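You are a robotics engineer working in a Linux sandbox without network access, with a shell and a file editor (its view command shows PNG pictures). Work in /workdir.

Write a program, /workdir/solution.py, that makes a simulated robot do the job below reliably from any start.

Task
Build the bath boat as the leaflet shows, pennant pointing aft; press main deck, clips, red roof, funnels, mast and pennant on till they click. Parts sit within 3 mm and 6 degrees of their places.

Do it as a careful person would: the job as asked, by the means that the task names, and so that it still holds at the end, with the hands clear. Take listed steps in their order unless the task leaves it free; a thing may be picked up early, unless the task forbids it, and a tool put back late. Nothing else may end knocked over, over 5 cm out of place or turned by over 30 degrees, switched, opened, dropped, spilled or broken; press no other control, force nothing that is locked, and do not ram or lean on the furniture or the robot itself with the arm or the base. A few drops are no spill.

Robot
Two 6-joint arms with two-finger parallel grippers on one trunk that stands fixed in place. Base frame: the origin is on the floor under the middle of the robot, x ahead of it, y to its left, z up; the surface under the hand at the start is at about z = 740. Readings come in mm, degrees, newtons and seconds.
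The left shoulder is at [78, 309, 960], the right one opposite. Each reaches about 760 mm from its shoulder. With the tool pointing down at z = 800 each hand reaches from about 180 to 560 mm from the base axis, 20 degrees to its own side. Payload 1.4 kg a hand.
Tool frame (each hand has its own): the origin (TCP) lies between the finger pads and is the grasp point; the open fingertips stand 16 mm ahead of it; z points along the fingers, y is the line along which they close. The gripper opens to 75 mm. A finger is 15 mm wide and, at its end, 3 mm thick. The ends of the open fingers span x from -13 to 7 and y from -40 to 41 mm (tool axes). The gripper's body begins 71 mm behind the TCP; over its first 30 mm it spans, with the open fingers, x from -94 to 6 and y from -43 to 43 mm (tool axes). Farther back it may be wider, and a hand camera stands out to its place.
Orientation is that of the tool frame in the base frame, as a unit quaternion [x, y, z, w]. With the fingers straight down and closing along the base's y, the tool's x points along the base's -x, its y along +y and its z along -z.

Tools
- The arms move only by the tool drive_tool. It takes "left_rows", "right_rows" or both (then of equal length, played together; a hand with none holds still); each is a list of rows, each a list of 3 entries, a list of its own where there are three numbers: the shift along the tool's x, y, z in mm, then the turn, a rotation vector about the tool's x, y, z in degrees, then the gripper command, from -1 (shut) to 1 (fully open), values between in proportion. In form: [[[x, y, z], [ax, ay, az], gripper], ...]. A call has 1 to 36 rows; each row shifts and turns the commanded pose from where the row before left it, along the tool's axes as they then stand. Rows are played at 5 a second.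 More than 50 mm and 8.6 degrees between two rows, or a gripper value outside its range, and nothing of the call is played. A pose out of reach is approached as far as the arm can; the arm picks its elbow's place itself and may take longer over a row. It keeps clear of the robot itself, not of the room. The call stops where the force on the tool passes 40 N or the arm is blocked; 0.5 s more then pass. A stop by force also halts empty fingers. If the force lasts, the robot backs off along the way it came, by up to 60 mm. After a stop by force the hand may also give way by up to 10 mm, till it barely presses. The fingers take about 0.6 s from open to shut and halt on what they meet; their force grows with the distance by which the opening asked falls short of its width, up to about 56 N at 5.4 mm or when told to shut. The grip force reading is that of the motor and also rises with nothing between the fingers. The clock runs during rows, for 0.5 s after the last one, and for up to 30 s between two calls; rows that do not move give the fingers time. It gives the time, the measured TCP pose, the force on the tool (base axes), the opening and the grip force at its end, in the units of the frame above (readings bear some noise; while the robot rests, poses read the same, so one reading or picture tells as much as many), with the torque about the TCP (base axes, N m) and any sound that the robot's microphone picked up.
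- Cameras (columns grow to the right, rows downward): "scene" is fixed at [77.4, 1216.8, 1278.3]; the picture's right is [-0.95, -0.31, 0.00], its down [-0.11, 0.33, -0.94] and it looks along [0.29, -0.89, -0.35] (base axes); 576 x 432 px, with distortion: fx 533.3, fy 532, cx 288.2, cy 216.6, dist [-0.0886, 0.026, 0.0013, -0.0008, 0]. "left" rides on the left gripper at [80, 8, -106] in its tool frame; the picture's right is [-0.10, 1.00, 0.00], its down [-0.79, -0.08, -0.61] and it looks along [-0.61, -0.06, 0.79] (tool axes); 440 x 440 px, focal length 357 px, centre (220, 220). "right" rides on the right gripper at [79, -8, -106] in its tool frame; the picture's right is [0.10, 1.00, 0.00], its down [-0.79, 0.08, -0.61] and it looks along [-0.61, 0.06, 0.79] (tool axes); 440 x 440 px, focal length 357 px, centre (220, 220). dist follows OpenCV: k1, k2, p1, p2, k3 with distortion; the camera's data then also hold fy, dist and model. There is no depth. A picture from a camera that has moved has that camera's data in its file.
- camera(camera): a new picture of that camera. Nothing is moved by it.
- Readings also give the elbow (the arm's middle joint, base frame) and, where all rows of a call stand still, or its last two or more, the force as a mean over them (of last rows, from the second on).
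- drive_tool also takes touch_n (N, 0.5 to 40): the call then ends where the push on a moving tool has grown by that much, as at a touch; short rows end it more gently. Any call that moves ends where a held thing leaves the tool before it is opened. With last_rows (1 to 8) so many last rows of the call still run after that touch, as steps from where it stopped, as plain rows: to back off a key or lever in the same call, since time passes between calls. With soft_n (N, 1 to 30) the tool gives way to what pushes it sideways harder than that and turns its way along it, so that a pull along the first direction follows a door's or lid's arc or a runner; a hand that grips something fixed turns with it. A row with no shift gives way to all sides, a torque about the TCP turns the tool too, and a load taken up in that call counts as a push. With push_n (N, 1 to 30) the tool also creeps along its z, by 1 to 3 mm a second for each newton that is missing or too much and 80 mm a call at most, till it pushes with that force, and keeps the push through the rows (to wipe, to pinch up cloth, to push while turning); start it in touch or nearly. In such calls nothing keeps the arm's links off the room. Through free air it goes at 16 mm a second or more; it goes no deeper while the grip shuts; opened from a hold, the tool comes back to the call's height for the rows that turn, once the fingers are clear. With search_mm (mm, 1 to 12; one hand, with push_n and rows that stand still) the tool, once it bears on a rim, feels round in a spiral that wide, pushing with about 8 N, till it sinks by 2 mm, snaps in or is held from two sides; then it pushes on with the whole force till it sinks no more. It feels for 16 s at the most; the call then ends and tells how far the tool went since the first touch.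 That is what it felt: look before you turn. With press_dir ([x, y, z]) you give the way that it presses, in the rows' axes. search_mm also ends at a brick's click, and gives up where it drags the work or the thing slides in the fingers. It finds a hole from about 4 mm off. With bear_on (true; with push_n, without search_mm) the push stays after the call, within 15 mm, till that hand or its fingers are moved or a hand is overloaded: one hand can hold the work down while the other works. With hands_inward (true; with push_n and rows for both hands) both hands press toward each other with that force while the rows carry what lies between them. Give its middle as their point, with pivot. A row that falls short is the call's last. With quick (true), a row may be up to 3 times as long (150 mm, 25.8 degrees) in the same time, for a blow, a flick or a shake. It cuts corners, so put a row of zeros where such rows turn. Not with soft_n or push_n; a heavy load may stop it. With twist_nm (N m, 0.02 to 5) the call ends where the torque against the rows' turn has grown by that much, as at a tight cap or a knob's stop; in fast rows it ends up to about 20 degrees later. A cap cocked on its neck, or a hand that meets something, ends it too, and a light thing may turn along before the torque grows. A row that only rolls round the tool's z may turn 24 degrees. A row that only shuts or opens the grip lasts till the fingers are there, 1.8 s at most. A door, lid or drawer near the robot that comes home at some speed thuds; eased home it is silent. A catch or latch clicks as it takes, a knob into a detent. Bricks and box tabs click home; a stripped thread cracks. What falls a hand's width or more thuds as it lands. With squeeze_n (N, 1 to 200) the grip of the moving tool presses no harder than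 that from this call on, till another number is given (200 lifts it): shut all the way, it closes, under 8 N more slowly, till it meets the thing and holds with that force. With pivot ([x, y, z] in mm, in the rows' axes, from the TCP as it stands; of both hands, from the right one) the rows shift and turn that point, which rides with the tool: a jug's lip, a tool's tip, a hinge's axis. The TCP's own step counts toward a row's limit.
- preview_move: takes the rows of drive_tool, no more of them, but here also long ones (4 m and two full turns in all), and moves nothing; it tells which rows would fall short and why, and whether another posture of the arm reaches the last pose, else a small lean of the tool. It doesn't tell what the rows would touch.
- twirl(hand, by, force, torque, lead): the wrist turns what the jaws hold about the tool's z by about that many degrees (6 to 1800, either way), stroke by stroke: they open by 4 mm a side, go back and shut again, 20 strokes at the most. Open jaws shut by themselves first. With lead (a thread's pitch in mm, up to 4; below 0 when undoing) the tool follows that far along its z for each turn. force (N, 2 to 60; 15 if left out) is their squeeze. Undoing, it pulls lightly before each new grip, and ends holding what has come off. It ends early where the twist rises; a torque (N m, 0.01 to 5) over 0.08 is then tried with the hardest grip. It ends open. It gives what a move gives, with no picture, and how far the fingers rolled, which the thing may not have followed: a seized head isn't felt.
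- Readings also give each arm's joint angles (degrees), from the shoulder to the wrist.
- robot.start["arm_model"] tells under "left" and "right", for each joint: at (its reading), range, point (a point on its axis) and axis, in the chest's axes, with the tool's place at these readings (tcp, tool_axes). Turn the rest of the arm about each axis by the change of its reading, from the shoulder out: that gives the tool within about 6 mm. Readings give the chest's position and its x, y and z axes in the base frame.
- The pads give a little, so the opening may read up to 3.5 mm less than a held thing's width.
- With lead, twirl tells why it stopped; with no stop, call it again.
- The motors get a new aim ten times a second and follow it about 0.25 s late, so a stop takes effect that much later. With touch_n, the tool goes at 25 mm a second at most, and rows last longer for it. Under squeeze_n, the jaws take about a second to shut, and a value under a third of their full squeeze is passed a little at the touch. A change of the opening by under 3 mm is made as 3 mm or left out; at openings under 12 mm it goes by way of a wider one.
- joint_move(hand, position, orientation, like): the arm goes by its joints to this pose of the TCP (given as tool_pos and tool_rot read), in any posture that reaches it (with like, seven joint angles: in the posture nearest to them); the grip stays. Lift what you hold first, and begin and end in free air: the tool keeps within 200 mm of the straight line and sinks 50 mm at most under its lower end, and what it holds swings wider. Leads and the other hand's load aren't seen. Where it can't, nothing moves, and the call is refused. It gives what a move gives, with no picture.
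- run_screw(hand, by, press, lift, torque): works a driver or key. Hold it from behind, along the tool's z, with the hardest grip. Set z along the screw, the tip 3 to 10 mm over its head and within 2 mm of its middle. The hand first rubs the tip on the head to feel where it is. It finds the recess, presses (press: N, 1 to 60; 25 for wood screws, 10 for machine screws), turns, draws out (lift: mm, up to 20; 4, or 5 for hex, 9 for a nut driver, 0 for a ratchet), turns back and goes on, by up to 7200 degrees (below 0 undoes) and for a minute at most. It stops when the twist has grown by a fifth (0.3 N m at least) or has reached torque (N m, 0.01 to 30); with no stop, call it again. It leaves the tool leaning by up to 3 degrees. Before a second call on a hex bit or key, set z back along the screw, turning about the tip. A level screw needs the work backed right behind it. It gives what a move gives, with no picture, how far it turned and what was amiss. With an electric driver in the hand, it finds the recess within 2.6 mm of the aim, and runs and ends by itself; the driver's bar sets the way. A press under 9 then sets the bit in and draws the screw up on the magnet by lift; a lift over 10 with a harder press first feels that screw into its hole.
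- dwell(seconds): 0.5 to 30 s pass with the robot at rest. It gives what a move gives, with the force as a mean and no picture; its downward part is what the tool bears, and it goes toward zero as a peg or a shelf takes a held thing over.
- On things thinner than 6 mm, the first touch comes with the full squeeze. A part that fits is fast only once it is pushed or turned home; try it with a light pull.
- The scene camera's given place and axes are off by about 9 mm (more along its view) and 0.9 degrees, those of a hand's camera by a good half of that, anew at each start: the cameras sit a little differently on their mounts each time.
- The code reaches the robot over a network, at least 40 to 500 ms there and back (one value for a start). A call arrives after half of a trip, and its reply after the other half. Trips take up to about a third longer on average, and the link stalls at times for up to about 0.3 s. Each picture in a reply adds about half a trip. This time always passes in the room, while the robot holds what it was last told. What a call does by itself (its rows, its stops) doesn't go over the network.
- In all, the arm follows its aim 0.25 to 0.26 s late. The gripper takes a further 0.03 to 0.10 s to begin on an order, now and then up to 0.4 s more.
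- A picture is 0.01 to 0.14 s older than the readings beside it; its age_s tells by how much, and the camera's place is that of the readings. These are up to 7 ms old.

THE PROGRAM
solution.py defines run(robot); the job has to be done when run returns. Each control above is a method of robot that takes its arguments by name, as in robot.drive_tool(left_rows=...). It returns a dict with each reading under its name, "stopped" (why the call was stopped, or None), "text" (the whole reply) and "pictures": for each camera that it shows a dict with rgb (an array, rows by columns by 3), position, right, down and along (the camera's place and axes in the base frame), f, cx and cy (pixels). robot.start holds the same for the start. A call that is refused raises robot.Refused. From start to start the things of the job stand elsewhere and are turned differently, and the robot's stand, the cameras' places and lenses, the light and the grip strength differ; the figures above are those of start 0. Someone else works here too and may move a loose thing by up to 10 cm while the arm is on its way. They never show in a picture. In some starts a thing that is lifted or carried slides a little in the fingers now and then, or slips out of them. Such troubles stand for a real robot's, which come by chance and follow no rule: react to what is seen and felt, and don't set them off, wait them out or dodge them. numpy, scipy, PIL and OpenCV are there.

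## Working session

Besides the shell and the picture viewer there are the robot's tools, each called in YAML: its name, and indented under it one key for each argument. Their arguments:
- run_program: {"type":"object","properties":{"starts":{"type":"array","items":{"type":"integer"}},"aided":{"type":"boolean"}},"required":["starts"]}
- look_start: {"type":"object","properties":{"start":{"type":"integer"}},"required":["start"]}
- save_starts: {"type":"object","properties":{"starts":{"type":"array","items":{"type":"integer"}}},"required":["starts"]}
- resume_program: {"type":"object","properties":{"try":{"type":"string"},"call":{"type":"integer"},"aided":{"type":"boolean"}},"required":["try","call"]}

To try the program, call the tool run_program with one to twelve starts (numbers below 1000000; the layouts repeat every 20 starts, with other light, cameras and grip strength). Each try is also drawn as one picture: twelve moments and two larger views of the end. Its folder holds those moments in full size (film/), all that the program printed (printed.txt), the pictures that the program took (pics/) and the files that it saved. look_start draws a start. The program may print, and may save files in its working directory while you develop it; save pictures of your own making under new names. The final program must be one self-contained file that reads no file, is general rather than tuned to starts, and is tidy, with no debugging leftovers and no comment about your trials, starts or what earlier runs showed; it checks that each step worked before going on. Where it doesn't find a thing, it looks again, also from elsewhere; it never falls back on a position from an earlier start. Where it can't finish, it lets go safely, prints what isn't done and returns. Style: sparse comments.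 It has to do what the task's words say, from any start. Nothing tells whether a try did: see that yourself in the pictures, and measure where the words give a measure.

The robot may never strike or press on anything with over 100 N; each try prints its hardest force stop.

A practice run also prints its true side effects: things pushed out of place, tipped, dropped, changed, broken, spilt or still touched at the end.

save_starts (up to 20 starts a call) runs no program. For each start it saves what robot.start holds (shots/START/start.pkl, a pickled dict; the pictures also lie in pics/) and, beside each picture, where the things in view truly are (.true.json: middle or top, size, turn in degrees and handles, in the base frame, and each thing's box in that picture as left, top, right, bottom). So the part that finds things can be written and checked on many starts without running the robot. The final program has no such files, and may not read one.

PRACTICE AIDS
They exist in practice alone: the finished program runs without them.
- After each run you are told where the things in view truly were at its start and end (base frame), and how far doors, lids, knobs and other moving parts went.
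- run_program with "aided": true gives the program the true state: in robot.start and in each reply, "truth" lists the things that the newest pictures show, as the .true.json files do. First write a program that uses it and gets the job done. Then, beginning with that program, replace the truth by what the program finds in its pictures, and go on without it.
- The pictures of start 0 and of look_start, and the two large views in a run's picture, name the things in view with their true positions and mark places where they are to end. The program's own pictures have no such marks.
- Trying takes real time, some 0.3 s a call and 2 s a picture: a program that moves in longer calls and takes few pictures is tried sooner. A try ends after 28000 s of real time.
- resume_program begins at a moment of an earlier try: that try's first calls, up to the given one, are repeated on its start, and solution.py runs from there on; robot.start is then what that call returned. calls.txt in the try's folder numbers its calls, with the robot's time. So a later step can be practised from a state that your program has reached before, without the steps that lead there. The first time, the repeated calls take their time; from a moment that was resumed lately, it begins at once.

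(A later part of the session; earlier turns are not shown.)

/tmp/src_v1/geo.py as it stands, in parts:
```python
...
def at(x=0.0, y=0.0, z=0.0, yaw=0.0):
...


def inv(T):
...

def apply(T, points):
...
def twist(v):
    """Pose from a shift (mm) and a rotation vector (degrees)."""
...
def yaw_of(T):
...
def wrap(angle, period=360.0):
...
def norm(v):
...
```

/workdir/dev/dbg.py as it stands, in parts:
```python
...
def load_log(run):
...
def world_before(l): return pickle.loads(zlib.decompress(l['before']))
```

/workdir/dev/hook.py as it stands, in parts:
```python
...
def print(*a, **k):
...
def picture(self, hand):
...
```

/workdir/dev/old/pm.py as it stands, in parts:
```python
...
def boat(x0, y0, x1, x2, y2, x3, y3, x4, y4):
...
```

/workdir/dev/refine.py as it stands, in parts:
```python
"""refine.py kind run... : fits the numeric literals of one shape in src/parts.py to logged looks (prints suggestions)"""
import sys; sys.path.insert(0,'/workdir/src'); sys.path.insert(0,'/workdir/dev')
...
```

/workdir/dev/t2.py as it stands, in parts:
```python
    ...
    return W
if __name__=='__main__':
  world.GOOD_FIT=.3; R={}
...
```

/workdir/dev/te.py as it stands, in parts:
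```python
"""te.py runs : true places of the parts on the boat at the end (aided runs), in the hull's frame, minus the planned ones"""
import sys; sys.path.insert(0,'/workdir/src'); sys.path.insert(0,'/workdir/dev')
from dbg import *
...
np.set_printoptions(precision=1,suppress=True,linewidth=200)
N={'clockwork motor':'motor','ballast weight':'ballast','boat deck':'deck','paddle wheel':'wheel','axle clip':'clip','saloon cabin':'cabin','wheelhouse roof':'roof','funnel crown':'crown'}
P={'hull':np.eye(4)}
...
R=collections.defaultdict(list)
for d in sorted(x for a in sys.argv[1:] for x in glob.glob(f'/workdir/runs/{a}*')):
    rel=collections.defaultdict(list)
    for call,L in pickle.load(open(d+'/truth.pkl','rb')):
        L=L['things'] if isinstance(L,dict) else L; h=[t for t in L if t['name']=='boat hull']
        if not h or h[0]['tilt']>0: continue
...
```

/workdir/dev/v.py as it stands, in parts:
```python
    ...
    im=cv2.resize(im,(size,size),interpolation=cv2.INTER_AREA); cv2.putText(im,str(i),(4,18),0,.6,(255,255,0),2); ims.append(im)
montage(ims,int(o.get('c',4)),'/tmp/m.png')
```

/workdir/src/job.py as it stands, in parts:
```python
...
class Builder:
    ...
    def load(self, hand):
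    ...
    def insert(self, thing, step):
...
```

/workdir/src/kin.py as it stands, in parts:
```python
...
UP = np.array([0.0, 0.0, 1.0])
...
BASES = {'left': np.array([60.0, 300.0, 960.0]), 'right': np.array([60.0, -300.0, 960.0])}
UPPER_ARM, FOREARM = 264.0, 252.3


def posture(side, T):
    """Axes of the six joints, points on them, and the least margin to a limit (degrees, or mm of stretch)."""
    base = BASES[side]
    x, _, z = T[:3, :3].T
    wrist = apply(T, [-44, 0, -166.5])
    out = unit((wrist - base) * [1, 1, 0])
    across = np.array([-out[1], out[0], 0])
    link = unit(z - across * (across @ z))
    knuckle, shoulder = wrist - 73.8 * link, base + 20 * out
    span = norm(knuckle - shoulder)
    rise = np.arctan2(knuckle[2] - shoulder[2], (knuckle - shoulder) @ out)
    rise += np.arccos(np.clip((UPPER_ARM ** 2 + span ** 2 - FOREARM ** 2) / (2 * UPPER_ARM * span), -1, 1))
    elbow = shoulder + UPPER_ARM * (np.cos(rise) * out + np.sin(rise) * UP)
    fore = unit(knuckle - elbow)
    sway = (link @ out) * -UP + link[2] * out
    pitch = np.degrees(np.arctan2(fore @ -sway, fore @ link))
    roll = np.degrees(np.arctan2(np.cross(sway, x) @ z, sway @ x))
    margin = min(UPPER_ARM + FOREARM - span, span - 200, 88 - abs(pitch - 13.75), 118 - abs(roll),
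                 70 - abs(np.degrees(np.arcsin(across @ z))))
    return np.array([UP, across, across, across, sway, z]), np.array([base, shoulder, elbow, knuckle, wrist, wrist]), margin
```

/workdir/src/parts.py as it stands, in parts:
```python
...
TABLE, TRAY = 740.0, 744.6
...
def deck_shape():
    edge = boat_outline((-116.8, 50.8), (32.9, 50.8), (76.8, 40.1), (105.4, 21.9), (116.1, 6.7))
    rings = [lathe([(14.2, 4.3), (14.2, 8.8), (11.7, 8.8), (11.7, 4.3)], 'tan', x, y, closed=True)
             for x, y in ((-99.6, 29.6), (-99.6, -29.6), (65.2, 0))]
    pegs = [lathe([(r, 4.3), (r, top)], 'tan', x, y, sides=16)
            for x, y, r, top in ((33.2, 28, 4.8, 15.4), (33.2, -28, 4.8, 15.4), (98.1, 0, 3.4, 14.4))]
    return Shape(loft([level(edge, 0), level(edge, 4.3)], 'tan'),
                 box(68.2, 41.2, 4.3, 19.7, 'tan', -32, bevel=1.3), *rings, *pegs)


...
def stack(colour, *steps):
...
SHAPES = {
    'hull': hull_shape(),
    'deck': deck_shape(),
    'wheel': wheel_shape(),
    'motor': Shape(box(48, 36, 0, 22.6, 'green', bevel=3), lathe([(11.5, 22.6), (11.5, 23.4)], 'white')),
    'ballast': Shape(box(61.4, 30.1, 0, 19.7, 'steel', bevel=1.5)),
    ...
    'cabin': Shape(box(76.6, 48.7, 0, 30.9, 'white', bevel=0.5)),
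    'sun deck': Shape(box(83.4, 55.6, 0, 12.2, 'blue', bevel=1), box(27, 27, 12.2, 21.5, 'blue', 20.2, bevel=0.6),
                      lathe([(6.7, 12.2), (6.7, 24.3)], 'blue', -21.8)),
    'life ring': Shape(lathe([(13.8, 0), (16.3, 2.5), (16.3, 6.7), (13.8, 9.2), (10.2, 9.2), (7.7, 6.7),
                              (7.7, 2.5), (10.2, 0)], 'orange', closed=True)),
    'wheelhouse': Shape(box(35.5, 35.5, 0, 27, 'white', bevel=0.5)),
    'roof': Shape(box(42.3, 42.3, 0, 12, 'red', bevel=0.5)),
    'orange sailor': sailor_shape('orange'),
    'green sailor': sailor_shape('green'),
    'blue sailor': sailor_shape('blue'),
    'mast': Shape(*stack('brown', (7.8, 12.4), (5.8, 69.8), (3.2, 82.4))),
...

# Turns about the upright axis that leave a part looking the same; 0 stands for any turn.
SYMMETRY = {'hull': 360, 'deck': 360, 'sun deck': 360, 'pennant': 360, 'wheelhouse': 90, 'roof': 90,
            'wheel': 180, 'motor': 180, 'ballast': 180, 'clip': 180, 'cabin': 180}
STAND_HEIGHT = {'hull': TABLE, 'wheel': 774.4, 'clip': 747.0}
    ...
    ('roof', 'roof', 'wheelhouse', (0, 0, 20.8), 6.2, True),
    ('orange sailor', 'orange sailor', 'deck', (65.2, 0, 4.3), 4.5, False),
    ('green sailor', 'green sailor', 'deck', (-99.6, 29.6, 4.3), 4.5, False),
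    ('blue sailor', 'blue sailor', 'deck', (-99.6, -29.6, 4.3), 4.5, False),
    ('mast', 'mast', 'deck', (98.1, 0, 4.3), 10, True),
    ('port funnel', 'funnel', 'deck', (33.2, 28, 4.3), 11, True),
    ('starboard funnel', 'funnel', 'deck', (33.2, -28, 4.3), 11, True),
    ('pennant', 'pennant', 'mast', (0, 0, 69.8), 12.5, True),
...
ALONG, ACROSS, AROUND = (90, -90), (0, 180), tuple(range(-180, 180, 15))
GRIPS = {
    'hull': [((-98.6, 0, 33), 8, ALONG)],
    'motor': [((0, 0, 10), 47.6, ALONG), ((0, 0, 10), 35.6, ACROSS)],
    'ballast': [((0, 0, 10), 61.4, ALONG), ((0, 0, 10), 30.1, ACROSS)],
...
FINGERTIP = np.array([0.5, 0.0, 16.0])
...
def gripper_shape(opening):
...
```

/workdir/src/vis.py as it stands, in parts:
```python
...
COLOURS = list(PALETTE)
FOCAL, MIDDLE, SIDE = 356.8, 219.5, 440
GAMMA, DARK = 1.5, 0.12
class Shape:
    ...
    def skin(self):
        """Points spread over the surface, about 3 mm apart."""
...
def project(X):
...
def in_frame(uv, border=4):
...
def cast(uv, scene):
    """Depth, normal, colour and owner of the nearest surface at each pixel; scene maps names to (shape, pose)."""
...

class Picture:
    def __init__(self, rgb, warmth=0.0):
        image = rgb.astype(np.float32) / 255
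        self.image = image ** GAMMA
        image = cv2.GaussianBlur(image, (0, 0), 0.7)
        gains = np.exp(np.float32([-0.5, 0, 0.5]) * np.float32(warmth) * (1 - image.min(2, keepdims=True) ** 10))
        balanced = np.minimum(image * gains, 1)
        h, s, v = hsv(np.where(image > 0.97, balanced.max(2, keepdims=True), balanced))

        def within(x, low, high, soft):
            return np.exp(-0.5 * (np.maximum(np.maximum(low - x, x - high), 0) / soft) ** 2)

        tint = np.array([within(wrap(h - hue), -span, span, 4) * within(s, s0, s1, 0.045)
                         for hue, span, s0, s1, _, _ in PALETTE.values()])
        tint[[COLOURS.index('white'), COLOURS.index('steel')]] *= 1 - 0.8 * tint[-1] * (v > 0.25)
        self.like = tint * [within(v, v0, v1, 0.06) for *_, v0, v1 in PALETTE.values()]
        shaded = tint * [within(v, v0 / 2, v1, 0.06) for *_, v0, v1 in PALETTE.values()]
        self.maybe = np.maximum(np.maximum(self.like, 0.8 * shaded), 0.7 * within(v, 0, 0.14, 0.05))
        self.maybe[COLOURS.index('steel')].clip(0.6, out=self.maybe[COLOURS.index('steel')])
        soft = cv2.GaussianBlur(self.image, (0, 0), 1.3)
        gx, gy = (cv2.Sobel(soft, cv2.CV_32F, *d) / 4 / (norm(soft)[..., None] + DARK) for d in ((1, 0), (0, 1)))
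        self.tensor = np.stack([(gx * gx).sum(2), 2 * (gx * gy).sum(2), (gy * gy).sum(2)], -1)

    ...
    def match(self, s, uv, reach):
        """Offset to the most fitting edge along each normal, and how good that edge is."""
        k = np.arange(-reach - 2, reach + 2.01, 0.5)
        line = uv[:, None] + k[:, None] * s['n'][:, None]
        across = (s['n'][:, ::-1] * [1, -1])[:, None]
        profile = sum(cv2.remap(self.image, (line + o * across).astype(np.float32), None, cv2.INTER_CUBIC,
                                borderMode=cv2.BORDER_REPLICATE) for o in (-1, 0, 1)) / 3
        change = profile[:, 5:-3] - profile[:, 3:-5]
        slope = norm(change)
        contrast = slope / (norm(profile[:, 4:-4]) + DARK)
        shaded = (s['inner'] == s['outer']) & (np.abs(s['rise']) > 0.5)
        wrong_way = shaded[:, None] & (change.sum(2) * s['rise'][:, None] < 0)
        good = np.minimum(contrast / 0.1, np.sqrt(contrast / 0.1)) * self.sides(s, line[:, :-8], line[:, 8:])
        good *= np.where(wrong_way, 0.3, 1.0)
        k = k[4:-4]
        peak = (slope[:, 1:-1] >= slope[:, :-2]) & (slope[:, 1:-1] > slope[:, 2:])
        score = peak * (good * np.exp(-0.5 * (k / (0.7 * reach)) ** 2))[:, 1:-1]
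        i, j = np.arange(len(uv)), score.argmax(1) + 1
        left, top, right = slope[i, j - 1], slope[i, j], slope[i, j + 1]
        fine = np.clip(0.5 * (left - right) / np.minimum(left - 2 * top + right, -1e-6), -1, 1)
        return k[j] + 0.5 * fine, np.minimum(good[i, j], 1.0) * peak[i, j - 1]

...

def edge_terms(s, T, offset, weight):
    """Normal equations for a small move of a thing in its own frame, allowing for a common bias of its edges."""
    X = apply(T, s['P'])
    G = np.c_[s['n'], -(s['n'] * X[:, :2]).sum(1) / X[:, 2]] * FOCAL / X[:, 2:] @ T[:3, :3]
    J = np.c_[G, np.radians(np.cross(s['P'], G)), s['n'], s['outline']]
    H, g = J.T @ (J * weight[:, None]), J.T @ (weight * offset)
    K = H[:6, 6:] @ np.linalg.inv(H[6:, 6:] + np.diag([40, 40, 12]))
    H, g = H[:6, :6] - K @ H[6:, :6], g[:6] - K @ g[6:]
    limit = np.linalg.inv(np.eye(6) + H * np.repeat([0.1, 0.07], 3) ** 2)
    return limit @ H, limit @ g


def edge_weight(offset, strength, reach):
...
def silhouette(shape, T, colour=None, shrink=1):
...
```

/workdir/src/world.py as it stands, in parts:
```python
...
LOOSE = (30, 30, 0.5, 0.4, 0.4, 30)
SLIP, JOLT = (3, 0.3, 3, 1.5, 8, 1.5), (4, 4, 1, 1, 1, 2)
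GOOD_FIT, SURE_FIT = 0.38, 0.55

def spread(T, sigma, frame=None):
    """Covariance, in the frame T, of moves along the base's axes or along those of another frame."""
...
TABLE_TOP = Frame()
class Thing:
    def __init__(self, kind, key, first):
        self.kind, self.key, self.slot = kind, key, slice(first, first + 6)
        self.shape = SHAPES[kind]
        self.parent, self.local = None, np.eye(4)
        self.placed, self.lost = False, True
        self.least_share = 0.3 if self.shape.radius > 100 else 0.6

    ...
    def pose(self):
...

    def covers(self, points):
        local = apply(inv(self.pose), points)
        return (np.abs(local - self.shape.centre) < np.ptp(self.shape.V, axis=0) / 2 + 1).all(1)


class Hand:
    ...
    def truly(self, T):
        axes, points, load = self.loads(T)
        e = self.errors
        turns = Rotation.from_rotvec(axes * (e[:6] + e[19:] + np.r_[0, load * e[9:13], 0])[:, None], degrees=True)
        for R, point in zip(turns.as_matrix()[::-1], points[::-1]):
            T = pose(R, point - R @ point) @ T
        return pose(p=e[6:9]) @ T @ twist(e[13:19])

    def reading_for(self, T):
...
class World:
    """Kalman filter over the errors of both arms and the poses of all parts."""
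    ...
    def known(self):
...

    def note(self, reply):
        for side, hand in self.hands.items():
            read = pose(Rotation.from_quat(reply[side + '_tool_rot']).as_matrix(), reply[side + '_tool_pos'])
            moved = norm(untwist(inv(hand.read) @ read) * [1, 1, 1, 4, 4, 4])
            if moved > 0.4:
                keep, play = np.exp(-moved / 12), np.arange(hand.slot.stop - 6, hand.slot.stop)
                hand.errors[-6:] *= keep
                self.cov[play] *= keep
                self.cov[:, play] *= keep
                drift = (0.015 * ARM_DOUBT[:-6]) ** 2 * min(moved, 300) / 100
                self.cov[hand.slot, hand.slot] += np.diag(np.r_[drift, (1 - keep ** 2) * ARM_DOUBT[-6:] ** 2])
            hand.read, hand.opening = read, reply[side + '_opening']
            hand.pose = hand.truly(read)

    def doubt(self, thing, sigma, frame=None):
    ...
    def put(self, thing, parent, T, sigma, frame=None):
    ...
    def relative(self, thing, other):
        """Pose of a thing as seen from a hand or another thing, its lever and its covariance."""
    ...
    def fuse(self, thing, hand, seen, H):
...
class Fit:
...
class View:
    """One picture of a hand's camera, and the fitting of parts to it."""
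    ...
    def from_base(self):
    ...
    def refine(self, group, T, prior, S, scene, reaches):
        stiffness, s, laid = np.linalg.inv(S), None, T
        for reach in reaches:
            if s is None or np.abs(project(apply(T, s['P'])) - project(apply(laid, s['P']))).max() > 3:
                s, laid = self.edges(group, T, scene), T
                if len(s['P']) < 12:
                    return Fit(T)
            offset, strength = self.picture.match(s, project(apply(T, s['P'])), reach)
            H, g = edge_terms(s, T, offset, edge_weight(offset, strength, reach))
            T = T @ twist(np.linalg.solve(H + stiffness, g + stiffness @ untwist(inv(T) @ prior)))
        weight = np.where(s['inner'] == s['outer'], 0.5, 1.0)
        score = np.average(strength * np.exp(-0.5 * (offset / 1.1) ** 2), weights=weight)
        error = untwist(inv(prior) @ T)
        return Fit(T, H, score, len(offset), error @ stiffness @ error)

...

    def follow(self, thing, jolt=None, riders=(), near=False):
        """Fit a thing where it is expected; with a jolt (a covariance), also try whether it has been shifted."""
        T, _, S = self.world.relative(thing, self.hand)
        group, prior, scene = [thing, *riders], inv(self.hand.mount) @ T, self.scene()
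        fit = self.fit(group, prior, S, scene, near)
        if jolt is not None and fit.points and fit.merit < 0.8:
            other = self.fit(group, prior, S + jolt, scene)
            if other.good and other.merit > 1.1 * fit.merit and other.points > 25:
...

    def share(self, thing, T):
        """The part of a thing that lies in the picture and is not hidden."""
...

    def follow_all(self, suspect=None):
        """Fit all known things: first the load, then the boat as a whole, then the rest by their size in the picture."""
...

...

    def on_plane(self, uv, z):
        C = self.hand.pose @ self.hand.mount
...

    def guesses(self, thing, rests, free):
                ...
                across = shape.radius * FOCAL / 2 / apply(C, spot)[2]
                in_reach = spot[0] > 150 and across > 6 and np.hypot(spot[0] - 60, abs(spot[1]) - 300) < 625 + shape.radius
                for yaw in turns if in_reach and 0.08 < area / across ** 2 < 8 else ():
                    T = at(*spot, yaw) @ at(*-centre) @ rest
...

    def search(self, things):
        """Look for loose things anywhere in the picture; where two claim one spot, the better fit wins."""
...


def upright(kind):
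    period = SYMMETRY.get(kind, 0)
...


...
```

```bash
cd /workdir; export OMP_NUM_THREADS=1 OPENBLAS_NUM_THREADS=1; cat > /tmp/a.py <<'E'
import sys; sys.path.insert(0,'/workdir/src'); sys.path.insert(0,'/workdir/dev')
from dbg import *
# top-down mosaic of the table from survey looks
L=load_log('016_start5'); xs,ys=np.meshgrid(np.arange(720,150,-1.),np.arange(540,-440,-1.),indexing='ij')
P=np.stack([xs,ys,np.full_like(xs,746)],-1); out=np.zeros((*xs.shape,3),np.uint8); best=np.full(xs.shape,1e9)
for l in L[6:24]:
    if 'C' not in l: continue
    X=apply(inv(l['C']),P); uv=project(X).astype(np.float32); rgb=cv2.imdecode(l['rgb'],1)
    m=cv2.dilate(silhouette(gripper_shape(l['opening']),inv(l['mount'])),np.ones((9,9),np.uint8))
    ok=in_frame(uv)&(X[...,2]>50)&(cv2.remap(m,uv,None,0)==0); d=np.where(ok,norm(X),1e9); use=d<best
    out[use]=cv2.remap(rgb,uv,None,1)[use]; best=np.minimum(best,d)
for x in range(200,720,50): cv2.line(out,(0,720-x),(980,720-x),(0,0,255),1); cv2.putText(out,str(x),(0,718-x),0,.4,(255,255,0),1)
for y in range(-400,540,100): cv2.line(out,(540-y,0),(540-y,570),(0,0,255),1); cv2.putText(out,str(y),(542-y,565),0,.4,(255,255,0),1)
cv2.imwrite('/tmp/m.png',out[...,::-1])
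E
python3 /tmp/a.py
```

```text
(no output)
```

View /tmp/m.png

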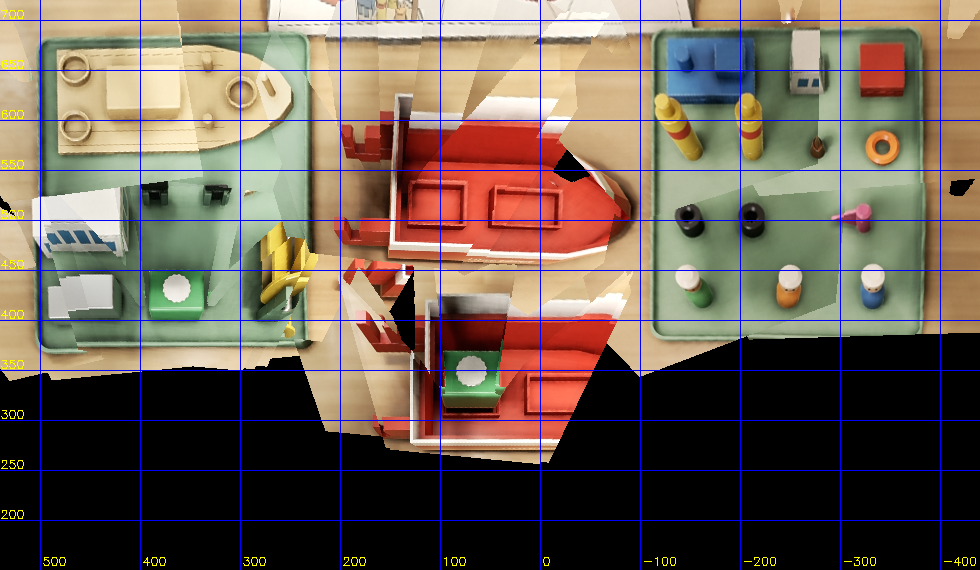

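```bash
cd /workdir; rm -rf /tmp/src_v2; cp -r src /tmp/src_v2; python3 - <<'E'
def edit(path, *pairs):
    s=open(path).read()
    for a,b in pairs:
        assert s.count(a)==1,(path,a,s.count(a))
        s=s.replace(a,b)
    open(path,'w').write(s)
edit('src/vis.py',
("class Picture:\n", '''def brightness(colours):
    """What a step in colour is measured against; highlights count less, as the camera flattens them."""
    return (norm(colours) + DARK) * np.clip(2.4 - 2 * np.abs(colours.mean(-1)) ** (1 / GAMMA), 0.45, 1)


class Picture:
'''),
("/ 4 / (norm(soft)[..., None] + DARK) for d","/ 4 / brightness(soft)[..., None] for d"),
("contrast = slope / (norm(profile[:, 4:-4]) + DARK)","contrast = slope / brightness(profile[:, 4:-4])"),
("def edge_terms(s, T, offset, weight):","def edge_terms(s, T, offset, weight, is_round=False):"),
("J = np.c_[G, np.radians(np.cross(s['P'], G)), s['n'], s['outline']]","J = np.c_[G, np.radians(np.cross(s['P'], G)) * [1, 1, not is_round], s['n'], s['outline']]"),
)
edit('src/parts.py',
("((-99.6, 29.6), (-99.6, -29.6), (65.2, 0))","((-98.2, 28.4), (-98.2, -28.4), (65, 0))"),
("((33.2, 28, 4.8, 15.4), (33.2, -28, 4.8, 15.4), (98.1, 0, 3.4, 14.4))","((33, 28, 4.8, 15.4), (33, -28, 4.8, 15.4), (98, 0, 3.3, 14.5))"),
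("[(14.2, 4.3), (14.2, 8.8), (11.7, 8.8), (11.7, 4.3)]","[(14.4, 4.3), (14.4, 9.2), (11.8, 9.2), (11.8, 4.3)]"),
("'deck', (65.2, 0, 4.3), 4.5","'deck', (65, 0, 4.3), 4.9"),
("(-99.6, 29.6, 4.3), 4.5","(-98.2, 28.4, 4.3), 4.9"),("(-99.6, -29.6, 4.3), 4.5","(-98.2, -28.4, 4.3), 4.9"),
("(98.1, 0, 4.3)","(98, 0, 4.3)"),("(33.2, 28, 4.3)","(33, 28, 4.3)"),("(33.2, -28, 4.3)","(33, -28, 4.3)"),
("# Turns about the upright axis that leave a part looking the same; 0 stands for any turn.","# Turns about the upright axis that leave a part looking the same; the parts not listed are round."),
("    'hull': [((-98.6, 0, 33), 8, ALONG)],\n","    'hull': [((-98.6, 0, 33), 8, ALONG), ((-98.7, 0, 40.3), 2.4, ALONG),\n             *[((x, y, 40.3), 2.4, ACROSS) for x in (0, -45) for y in (53.8, -53.8)]],\n"),
)
edit('src/kin.py',
("UPPER_ARM, FOREARM = 264.0, 252.3\n","UPPER_ARM, FOREARM = 264.0, 252.3\nJOINT_STIFFNESS = np.array([6.0, 7.0, 5.5, 0.2, 0.2, 0.17])  # N m per degree\n"),
("(degrees, or mm of stretch)","(degrees or mm)"),
("""    margin = min(UPPER_ARM + FOREARM - span, span - 200, 88 - abs(pitch - 13.75), 118 - abs(roll),
                 70 - abs(np.degrees(np.arcsin(across @ z))))
    return np.array([UP, across, across, across, sway, z]), np.array([base, shoulder, elbow, knuckle, wrist, wrist]), margin
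""","""    off_body = (apply(T, [[80, 0, -106], [0, 0, 0]])[:, ::2] - [[192, 878], [230, 870]]).max(1).min()
    margin = min(UPPER_ARM + FOREARM - span, span - 200, 88 - abs(pitch - 13.75), 118 - abs(roll),
                 70 - abs(np.degrees(np.arcsin(across @ z))), off_body)
    axes = np.array([UP, across, across, across, sway, z])
    return axes, np.array([base, shoulder, elbow, knuckle, wrist, wrist]), margin


def bent(T, axes, points, degrees):
    turns = Rotation.from_rotvec(axes * degrees[:, None], degrees=True).as_matrix()
    for R, point in zip(turns[::-1], points[::-1]):
        T = pose(R, point - R @ point) @ T
    return T


def give(side, T, point):
    \"\"\"Degrees by which each joint yields per newton of a downward push at a point.\"\"\"
    axes, points, _ = posture(side, T)
    return np.cross(axes, point - points) @ -UP / 1000 / JOINT_STIFFNESS


def straining(side, T, point, force, share=0.7):
    \"\"\"The aim at which a hand that is held at T pushes straight down at a point.\"\"\"
    axes, points, _ = posture(side, T)
    return bent(T, axes, points, force * give(side, T, point) * np.repeat([1, share], 3))
"""))
edit('src/world.py',
("""        turns = Rotation.from_rotvec(axes * (e[:6] + e[19:] + np.r_[0, load * e[9:13], 0])[:, None], degrees=True)
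        for R, point in zip(turns.as_matrix()[::-1], points[::-1]):
            T = pose(R, point - R @ point) @ T
        return pose(p=e[6:9]) @ T @ twist(e[13:19])
""","""        T = bent(T, axes, points, e[:6] + e[19:] + np.r_[0, load * e[9:13], 0])
        return pose(p=e[6:9]) @ T @ twist(e[13:19])
"""),
("GOOD_FIT, SURE_FIT = 0.38, 0.55","GOOD_FIT, FIRST_FIT, SURE_FIT = 0.38, 0.5, 0.72"),
("        self.placed, self.lost = False, True\n","        self.placed, self.trust = False, 0.0\n"),
("""    def covers(self, points):
        local = apply(inv(self.pose), points)
        return (np.abs(local - self.shape.centre) < np.ptp(self.shape.V, axis=0) / 2 + 1).all(1)
""","""    def rests_on(self, other):
        return self is other or isinstance(self.parent, Thing) and self.parent.rests_on(other)

    def meets(self, shape, T):
        between = inv(self.pose) @ T
        return any((np.abs(apply(place, a.skin[::5]) - b.centre) < np.ptp(b.V, axis=0) / 2).all(1).mean() > 0.04
                   for a, b, place in ((shape, self.shape, between), (self.shape, shape, inv(between))))
"""),
("""    def note(self, reply):
""","""    def boat(self):
        return [thing for thing in self.known() if thing.rests_on(self.hull)]

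    def note(self, reply):
"""),
("H, g = edge_terms(s, T, offset, edge_weight(offset, strength, reach))\n            T = T @ twist(np.linalg.solve(H + stiff","H, g = edge_terms(s, T, offset, edge_weight(offset, strength, reach), group[0].kind not in SYMMETRY)\n            T = T @ twist(np.linalg.solve(H + stiff"),
)
s=open('src/world.py').read()
a=s.index("    def follow(self, thing"); b=s.index("    def share(self")
s=s[:a]+'''    def follow(self, thing, jolts=(), riders=(), near=False):
        """Fit a thing where it is expected; with jolts (covariances), also try whether it has been shifted."""
        T, _, S = self.world.relative(thing, self.hand)
        group, prior, scene = [thing, *riders], inv(self.hand.mount) @ T, self.scene()
        fit, shifted = self.fit(group, prior, S, scene, near), 0
        for jolt, doubtful in zip(jolts if fit.points else (), (0.8, 0.5)):
            other = self.fit(group, prior, S + jolt, scene) if fit.merit < doubtful else fit
            if other.good and other.merit > 1.1 * fit.merit and other.points > 25:
                fit, shifted = other, jolt
        if fit.good:
            H = np.linalg.solve(np.eye(6) + fit.H * np.repeat([0.4, 0.2], 3) ** 2, fit.H) if riders else fit.H
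            self.world.cov[thing.slot, thing.slot] += shifted
            self.world.fuse(thing, self.hand, self.hand.mount @ fit.T, H)
            self.seen[thing] = fit
            self.missed.discard(thing)
        elif thing not in self.seen and fit.points > 25:
            if riders and fit.points > 150 or self.share(thing, prior) > thing.least_share:
                self.missed.add(thing)
        return fit

'''+s[b:]
a=s.index("    def follow_all(self"); b=s.index("    def on_plane(self")
s=s[:a]+'''    def showing(self, things):
        """Those of the things that lie in the picture, the largest first."""
        def size(thing):
            T = self.from_base() @ thing.pose
            uv = np.clip(project(apply(T, thing.shape.V)), 0, SIDE)
            return np.ptp(uv, axis=0).prod() * (apply(T, thing.shape.centre)[2] > 20 - 0.5 * thing.shape.radius)

        return sorted((thing for thing in things if size(thing) > 400), key=size, reverse=True)

    def follow_boat(self, suspects):
        world, hull = self.world, self.world.hull
        riders = [t for t in world.boat() if t.placed and t not in suspects and t.kind != 'wheel']
        world.doubt(hull, (0.3, 0.3, 0, 0, 0, 0.2))
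        T, _, S = world.relative(hull, self.hand)
        here = self.fit([hull, *riders], inv(self.hand.mount) @ T, S, self.scene())
        if here.merit < 0.65 and (here.points > 100 or not hull.trust):
            guess, there = self.relocate([hull, *riders])
            if there.score > max(FIRST_FIT, 1.2 * here.score) and there.points > max(100, here.points / 2):
                if self.adopt(hull, guess, there, riders):
                    return
        self.follow(hull, [spread(hull.pose, JOLT)], self.showing(riders))

    def follow_all(self, suspects=()):
        """Fit all known things: first the load, then the boat as a whole, then the rest."""
        world, hull, grip = self.world, self.world.hull, self.hand.pose @ at(*FINGERTIP)
        for thing in world.things:
            if thing.parent is self.hand:
                world.doubt(thing, np.multiply(SLIP, 0.08), grip)
                self.follow(thing, [spread(thing.pose, np.multiply(SLIP, k), grip) for k in (1, 2.5)])
        if hull.parent and (self.showing([hull]) or not hull.trust):
            self.follow_boat(suspects)
        for thing in self.showing(world.known()):
            if thing.parent is TABLE_TOP and thing is not hull:
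                world.doubt(thing, (0.15, 0.15, 0, 0, 0, 12 / thing.shape.radius))
            elif not (thing.rests_on(hull) and hull in self.seen and world.boat()[1:]):
                continue
            if thing.kind == 'wheel':
                world.doubt(thing, (0, 0, 0, 0, 6, 0), thing.pose)
            self.follow(thing, [spread(thing.pose, np.multiply(ASKEW, k)) for k in (1, 2) if thing in suspects])
        for thing in world.known():
            if thing in self.seen:
                score = self.seen[thing].score
                thing.trust = (thing.trust + score) / 2 if thing.trust else score
            elif thing in self.missed and thing.parent is TABLE_TOP:
                if not thing.trust and thing is not hull:
                    thing.parent = None
                thing.trust = 0.0

    def relocate(self, group):
        """Look for the boat, with all that is on it, round its last place: a guess, and the fit from it."""
        C, hull, scene = self.from_base(), group[0], self.scene()
        points = np.vstack([apply(thing.pose, thing.shape.skin[::9]) for thing in group])
        X = apply(C, points)
        depth, _, colour, _ = cast(project(X), {thing.key: scene[thing.key] for thing in group})
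        use = (np.abs(depth - X[:, 2]) < 2) & (colour != COLOURS.index('tan'))
        local, colour = apply(inv(hull.pose), points[use]), colour[use]
        hidden = [item for key, item in scene.items() if key not in [thing.key for thing in group]]
        like = self.picture.like - self.picture.like.mean((1, 2), keepdims=True) - 0.3
        like *= 1 - np.max([silhouette(*item) for item in hidden], 0)
        options = []
        for dx, dy, turn in product(range(-120, 121, 8), range(-120, 121, 8), (-8, 0, 8)):
            T = pose(p=(dx, dy, 0)) @ hull.pose @ at(yaw=turn)
            uv = project(apply(C @ T, local))
            inside = in_frame(uv)
            x, y = uv[inside].astype(int).T
            options.append((like[colour[inside], y, x].sum(), T))
        guesses = []
        for score, T in sorted(options, key=lambda option: -option[0])[:60]:
            if score > 0 and len(guesses) < 3 and all(norm((T - other)[:3, 3]) > 20 for other in guesses):
                guesses.append(T)
        fits = [(T, self.fit(group, C @ T, spread(T, (6, 6, 1.5, 0.7, 0.7, 4)), scene)) for T in guesses]
        return max(fits, key=lambda option: option[1].score, default=(None, Fit(None)))

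    def adopt(self, thing, guess, fit, riders=()):
        """Take a thing to rest where a fit puts it, at the height and tilt of the guess, if the picture bears it out."""
        world, T = self.world, inv(self.from_base()) @ fit.T
        before = thing.parent, thing.local, world.cov.copy()
        centre = apply(guess, thing.shape.centre)
        spot = self.on_plane(project(apply(fit.T, thing.shape.centre)), centre[2])
        world.put(thing, TABLE_TOP, at(*spot, yaw_of(T @ inv(guess))) @ at(*-centre) @ guess, LOOSE)
        if thing.kind == 'wheel':
            world.doubt(thing, (0, 0, 0, 0, 10, 0), thing.pose)
        if self.follow(thing, riders=self.showing(riders), near=True).good:
            thing.trust = fit.score
            return True
        thing.parent, thing.local, world.cov = before
        return False

'''+s[b:]
a=s.index("    def search(self"); b=s.index("def upright(")
s=s[:a]+'''    def search(self):
        """Look for lost and doubtful things anywhere in the picture; where two claim one spot, the better fit wins."""
        world, C, claims = self.world, self.from_base(), []
        things = [t for t in world.things if t.trust < SURE_FIT and t.parent in (None, TABLE_TOP)
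                  and not (t is world.hull and (t.trust or world.boat()[1:]))]
        scene = {key: item for key, item in self.scene().items() if key not in [thing.key for thing in things]}
        free = 1 - np.max([silhouette(*item, shrink=2) for item in scene.values()], 0)
        for thing in {thing.kind: thing for thing in things}.values():
            for guess in self.guesses(thing, upright(thing.kind), free):
                fit = self.fit([thing], C @ guess, spread(guess, (5, 5, 3, 1.5, 1.5, 7)), scene)
                if fit.score > FIRST_FIT and fit.points >= 40 and self.share(thing, fit.T) > thing.least_share:
                    claims.append((thing.kind, guess, fit))
        for kind, guess, fit in sorted(claims, key=lambda claim: -claim[2].score):
            T = inv(C) @ fit.T
            clash = [thing for thing in world.known() if thing.trust and thing.meets(SHAPES[kind], T)]
            thing = min((t for t in things if t.kind == kind),
                        key=lambda t: (t not in clash, t.trust, norm((t.pose - T)[:3, 3]) if t.parent else 150))
            weaker = all(t in things and t.trust < fit.score - 0.08 for t in clash + [thing])
            if weaker and reachable(T[:3, 3], thing.shape) and self.adopt(thing, guess, fit):
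                for other in set(clash) - {thing}:
                    other.parent, other.trust = None, 0.0
                    self.seen.pop(other, None)


def reachable(spot, shape):
    return spot[0] > 150 and np.hypot(spot[0] - 60, abs(spot[1]) - 300) < 630 + shape.radius / 2


'''+s[b:]
s=s.replace("""                in_reach = spot[0] > 150 and across > 6 and np.hypot(spot[0] - 60, abs(spot[1]) - 300) < 625 + shape.radius
                for yaw in turns if in_reach and 0.08 < area / across ** 2 < 8 else ():""","""                for yaw in turns if reachable(spot, shape) and across > 6 and 0.08 < area / across ** 2 < 8 else ():""")
s=s.replace("SLIP, JOLT = (3, 0.3, 3, 1.5, 8, 1.5), (4, 4, 1, 1, 1, 2)","SLIP, JOLT, ASKEW = (3, 0.3, 3, 1.5, 8, 1.5), (4, 4, 1, 1, 1, 2), (4, 4, 3, 5, 5, 6)")
open('src/world.py','w').write(s)
E
cat > dev/t8.py <<'E'
"""t8.py runs... : replays the survey looks through the tracker and compares the result with the known layout"""
import sys; sys.path.insert(0,'/workdir/src'); sys.path.insert(0,'/workdir/dev')
import collections,time,os
from dbg import *
opt=dict(a.split('=') for a in sys.argv[1:] if '=' in a); runs=sorted(os.path.basename(d) for a in sys.argv[1:] if '=' not in a for d in glob.glob(f'/workdir/runs/{a}*' if '_' not in a else f'/workdir/runs/{a}'))
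NOM=[('motor',423,365),('ballast',423,450),('deck',627,363),('wheel',450,272),('clip',530,385),('clip',530,325),('cabin',500,450),('sun deck',645,-170),('life ring',570,-340),('wheelhouse',645,-265),('roof',645,-340),('orange sailor',423,-245),('green sailor',423,-160),('blue sailor',423,-330),('mast',570,-275),('funnel',570,-150),('funnel',570,-210),('pennant',495,-310),('crown',495,-150),('crown',495,-210)]
def layout(run):
    T={}
    for call,L in pickle.load(open(f'/workdir/runs/{run}/truth.pkl','rb')):
        for t in (L['things'] if isinstance(L,dict) else L):
            if call<34: T.setdefault(t['name'],t)
    h=T['boat hull']; out=[('hull',at(*h['centre'][:2],TABLE,h['yaw']))]
    F={s:at(*T[n]['centre'][:2],0,T[n]['yaw']+90)@at(-x,-y) for s,n,x,y in ((1,'clockwork motor',423,365),(-1,'life ring',570,-340))}
    return out+[(k,F[np.sign(y)]@at(x,y,STAND_HEIGHT.get(k,TRAY),-90)) for k,x,y in NOM]
def replay(run,n=15):
    W=World()
    for i,l in enumerate(load_log(run)[:n]):
        if 'C' not in l: continue
        B=world_before(l); h=W.hands[l['side']]; b=B.hands[l['side']]; h.mount=b.mount
        W.note({k:v for s,x in B.hands.items() for k,v in ((s+'_tool_rot',Rotation.from_matrix(x.read[:3,:3]).as_quat()),(s+'_tool_pos',x.read[:3,3]),(s+'_opening',x.opening))})
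        v=View(W,h,cv2.imdecode(l['rgb'],1)); v.follow_all(); v.search()
        if 'v' in opt: print(i,' '.join('%s:%d'%(t.key[:5],f.score*100) for t,f in v.seen.items()),'MISS',[t.key for t in v.missed])
    return W
def one(run):
    truth=layout(run); res=[]; t0=time.process_time(); W=replay(run); used=set()
    for k,T in truth:
        hit=[t for t in W.known() if t.trust and t.kind==k and norm((t.pose-T)[:2,3])<30 and abs(wrap(yaw_of(t.pose)-yaw_of(T),SYMMETRY.get(k,1)))<10]; used|=set(hit)
        res.append((run,k,'ok' if hit else 'miss',hit[0].trust if hit else 0))
    res+=[(run,t.kind,'false',t.trust,t.pose[:2,3].round(),round(yaw_of(t.pose))) for t in W.known() if t.trust and t not in used]
    return res,time.process_time()-t0
if __name__=='__main__':
    from multiprocessing import Pool
    out=Pool(2).map(one,runs,1); R=[r for o,_ in out for r in o]; by=collections.defaultdict(list); nm=lambda r:r[1:3]+'_'+r.split('start')[1]
    for r in R: by[r[1]].append(r)
    for k,rs in sorted(by.items()):
        ok=[r[3] for r in rs if r[2]=='ok']; ms=[nm(r[0]) for r in rs if r[2]=='miss']
        print('%-14s ok %3d (min %.2f p50 %.2f) miss %2d %s'%(k,len(ok),*np.percentile(ok or [0],[0,50]),len(ms),' '.join(ms[:12])), *['FALSE %s %.2f %s %s'%(nm(r[0]),*r[3:]) for r in rs if r[2]=='false'][:5])
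    print('miss',sum(r[2]=='miss' for r in R),'false',sum(r[2]=='false' for r in R),'ok',sum(r[2]=='ok' for r in R),'cpu/run %.0f'%np.mean([t for _,t in out]))
E
export OMP_NUM_THREADS=1 OPENBLAS_NUM_THREADS=1; time python3 dev/t8.py 015 016
```

```text
ballast        ok  19 (min 0.67 p50 0.75) miss  1 15_27 FALSE 15_27 0.67 [ 650. -275.] 178
blue sailor    ok  20 (min 0.58 p50 0.71) miss  0 
cabin          ok  20 (min 0.48 p50 0.90) miss  0 
clip           ok  37 (min 0.54 p50 0.79) miss  3 16_2 16_5 16_5 FALSE 16_2 0.53 [529. 385.] -44 FALSE 16_5 0.66 [481. 324.] -88 FALSE 16_5 0.50 [478. 378.] -65
crown          ok  35 (min 0.72 p50 0.84) miss  5 15_24 15_35 16_0 16_2 16_4
deck           ok  19 (min 0.71 p50 0.88) miss  1 16_5
funnel         ok  38 (min 0.69 p50 0.86) miss  2 15_35 16_4
green sailor   ok  20 (min 0.63 p50 0.75) miss  0 
hull           ok  20 (min 0.70 p50 0.82) miss  0 
life ring      ok  20 (min 0.67 p50 0.84) miss  0 
mast           ok  20 (min 0.70 p50 0.86) miss  0 
motor          ok  19 (min 0.76 p50 0.83) miss  1 16_5
orange sailor  ok  20 (min 0.56 p50 0.73) miss  0 
pennant        ok  20 (min 0.74 p50 0.86) miss  0 
roof           ok  20 (min 0.70 p50 0.87) miss  0 
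sun deck       ok  20 (min 0.80 p50 0.88) miss  0 
wheel          ok  19 (min 0.62 p50 0.67) miss  1 16_5
wheelhouse     ok  15 (min 0.80 p50 0.85) miss  5 15_27 15_35 16_0 16_6 16_7 FALSE 16_6 0.64 [544. 677.] -90
miss 19 false 5 ok 401 cpu/run 14
real	2m30.076s
user	4m46.730s
sys	0m1.771s
```

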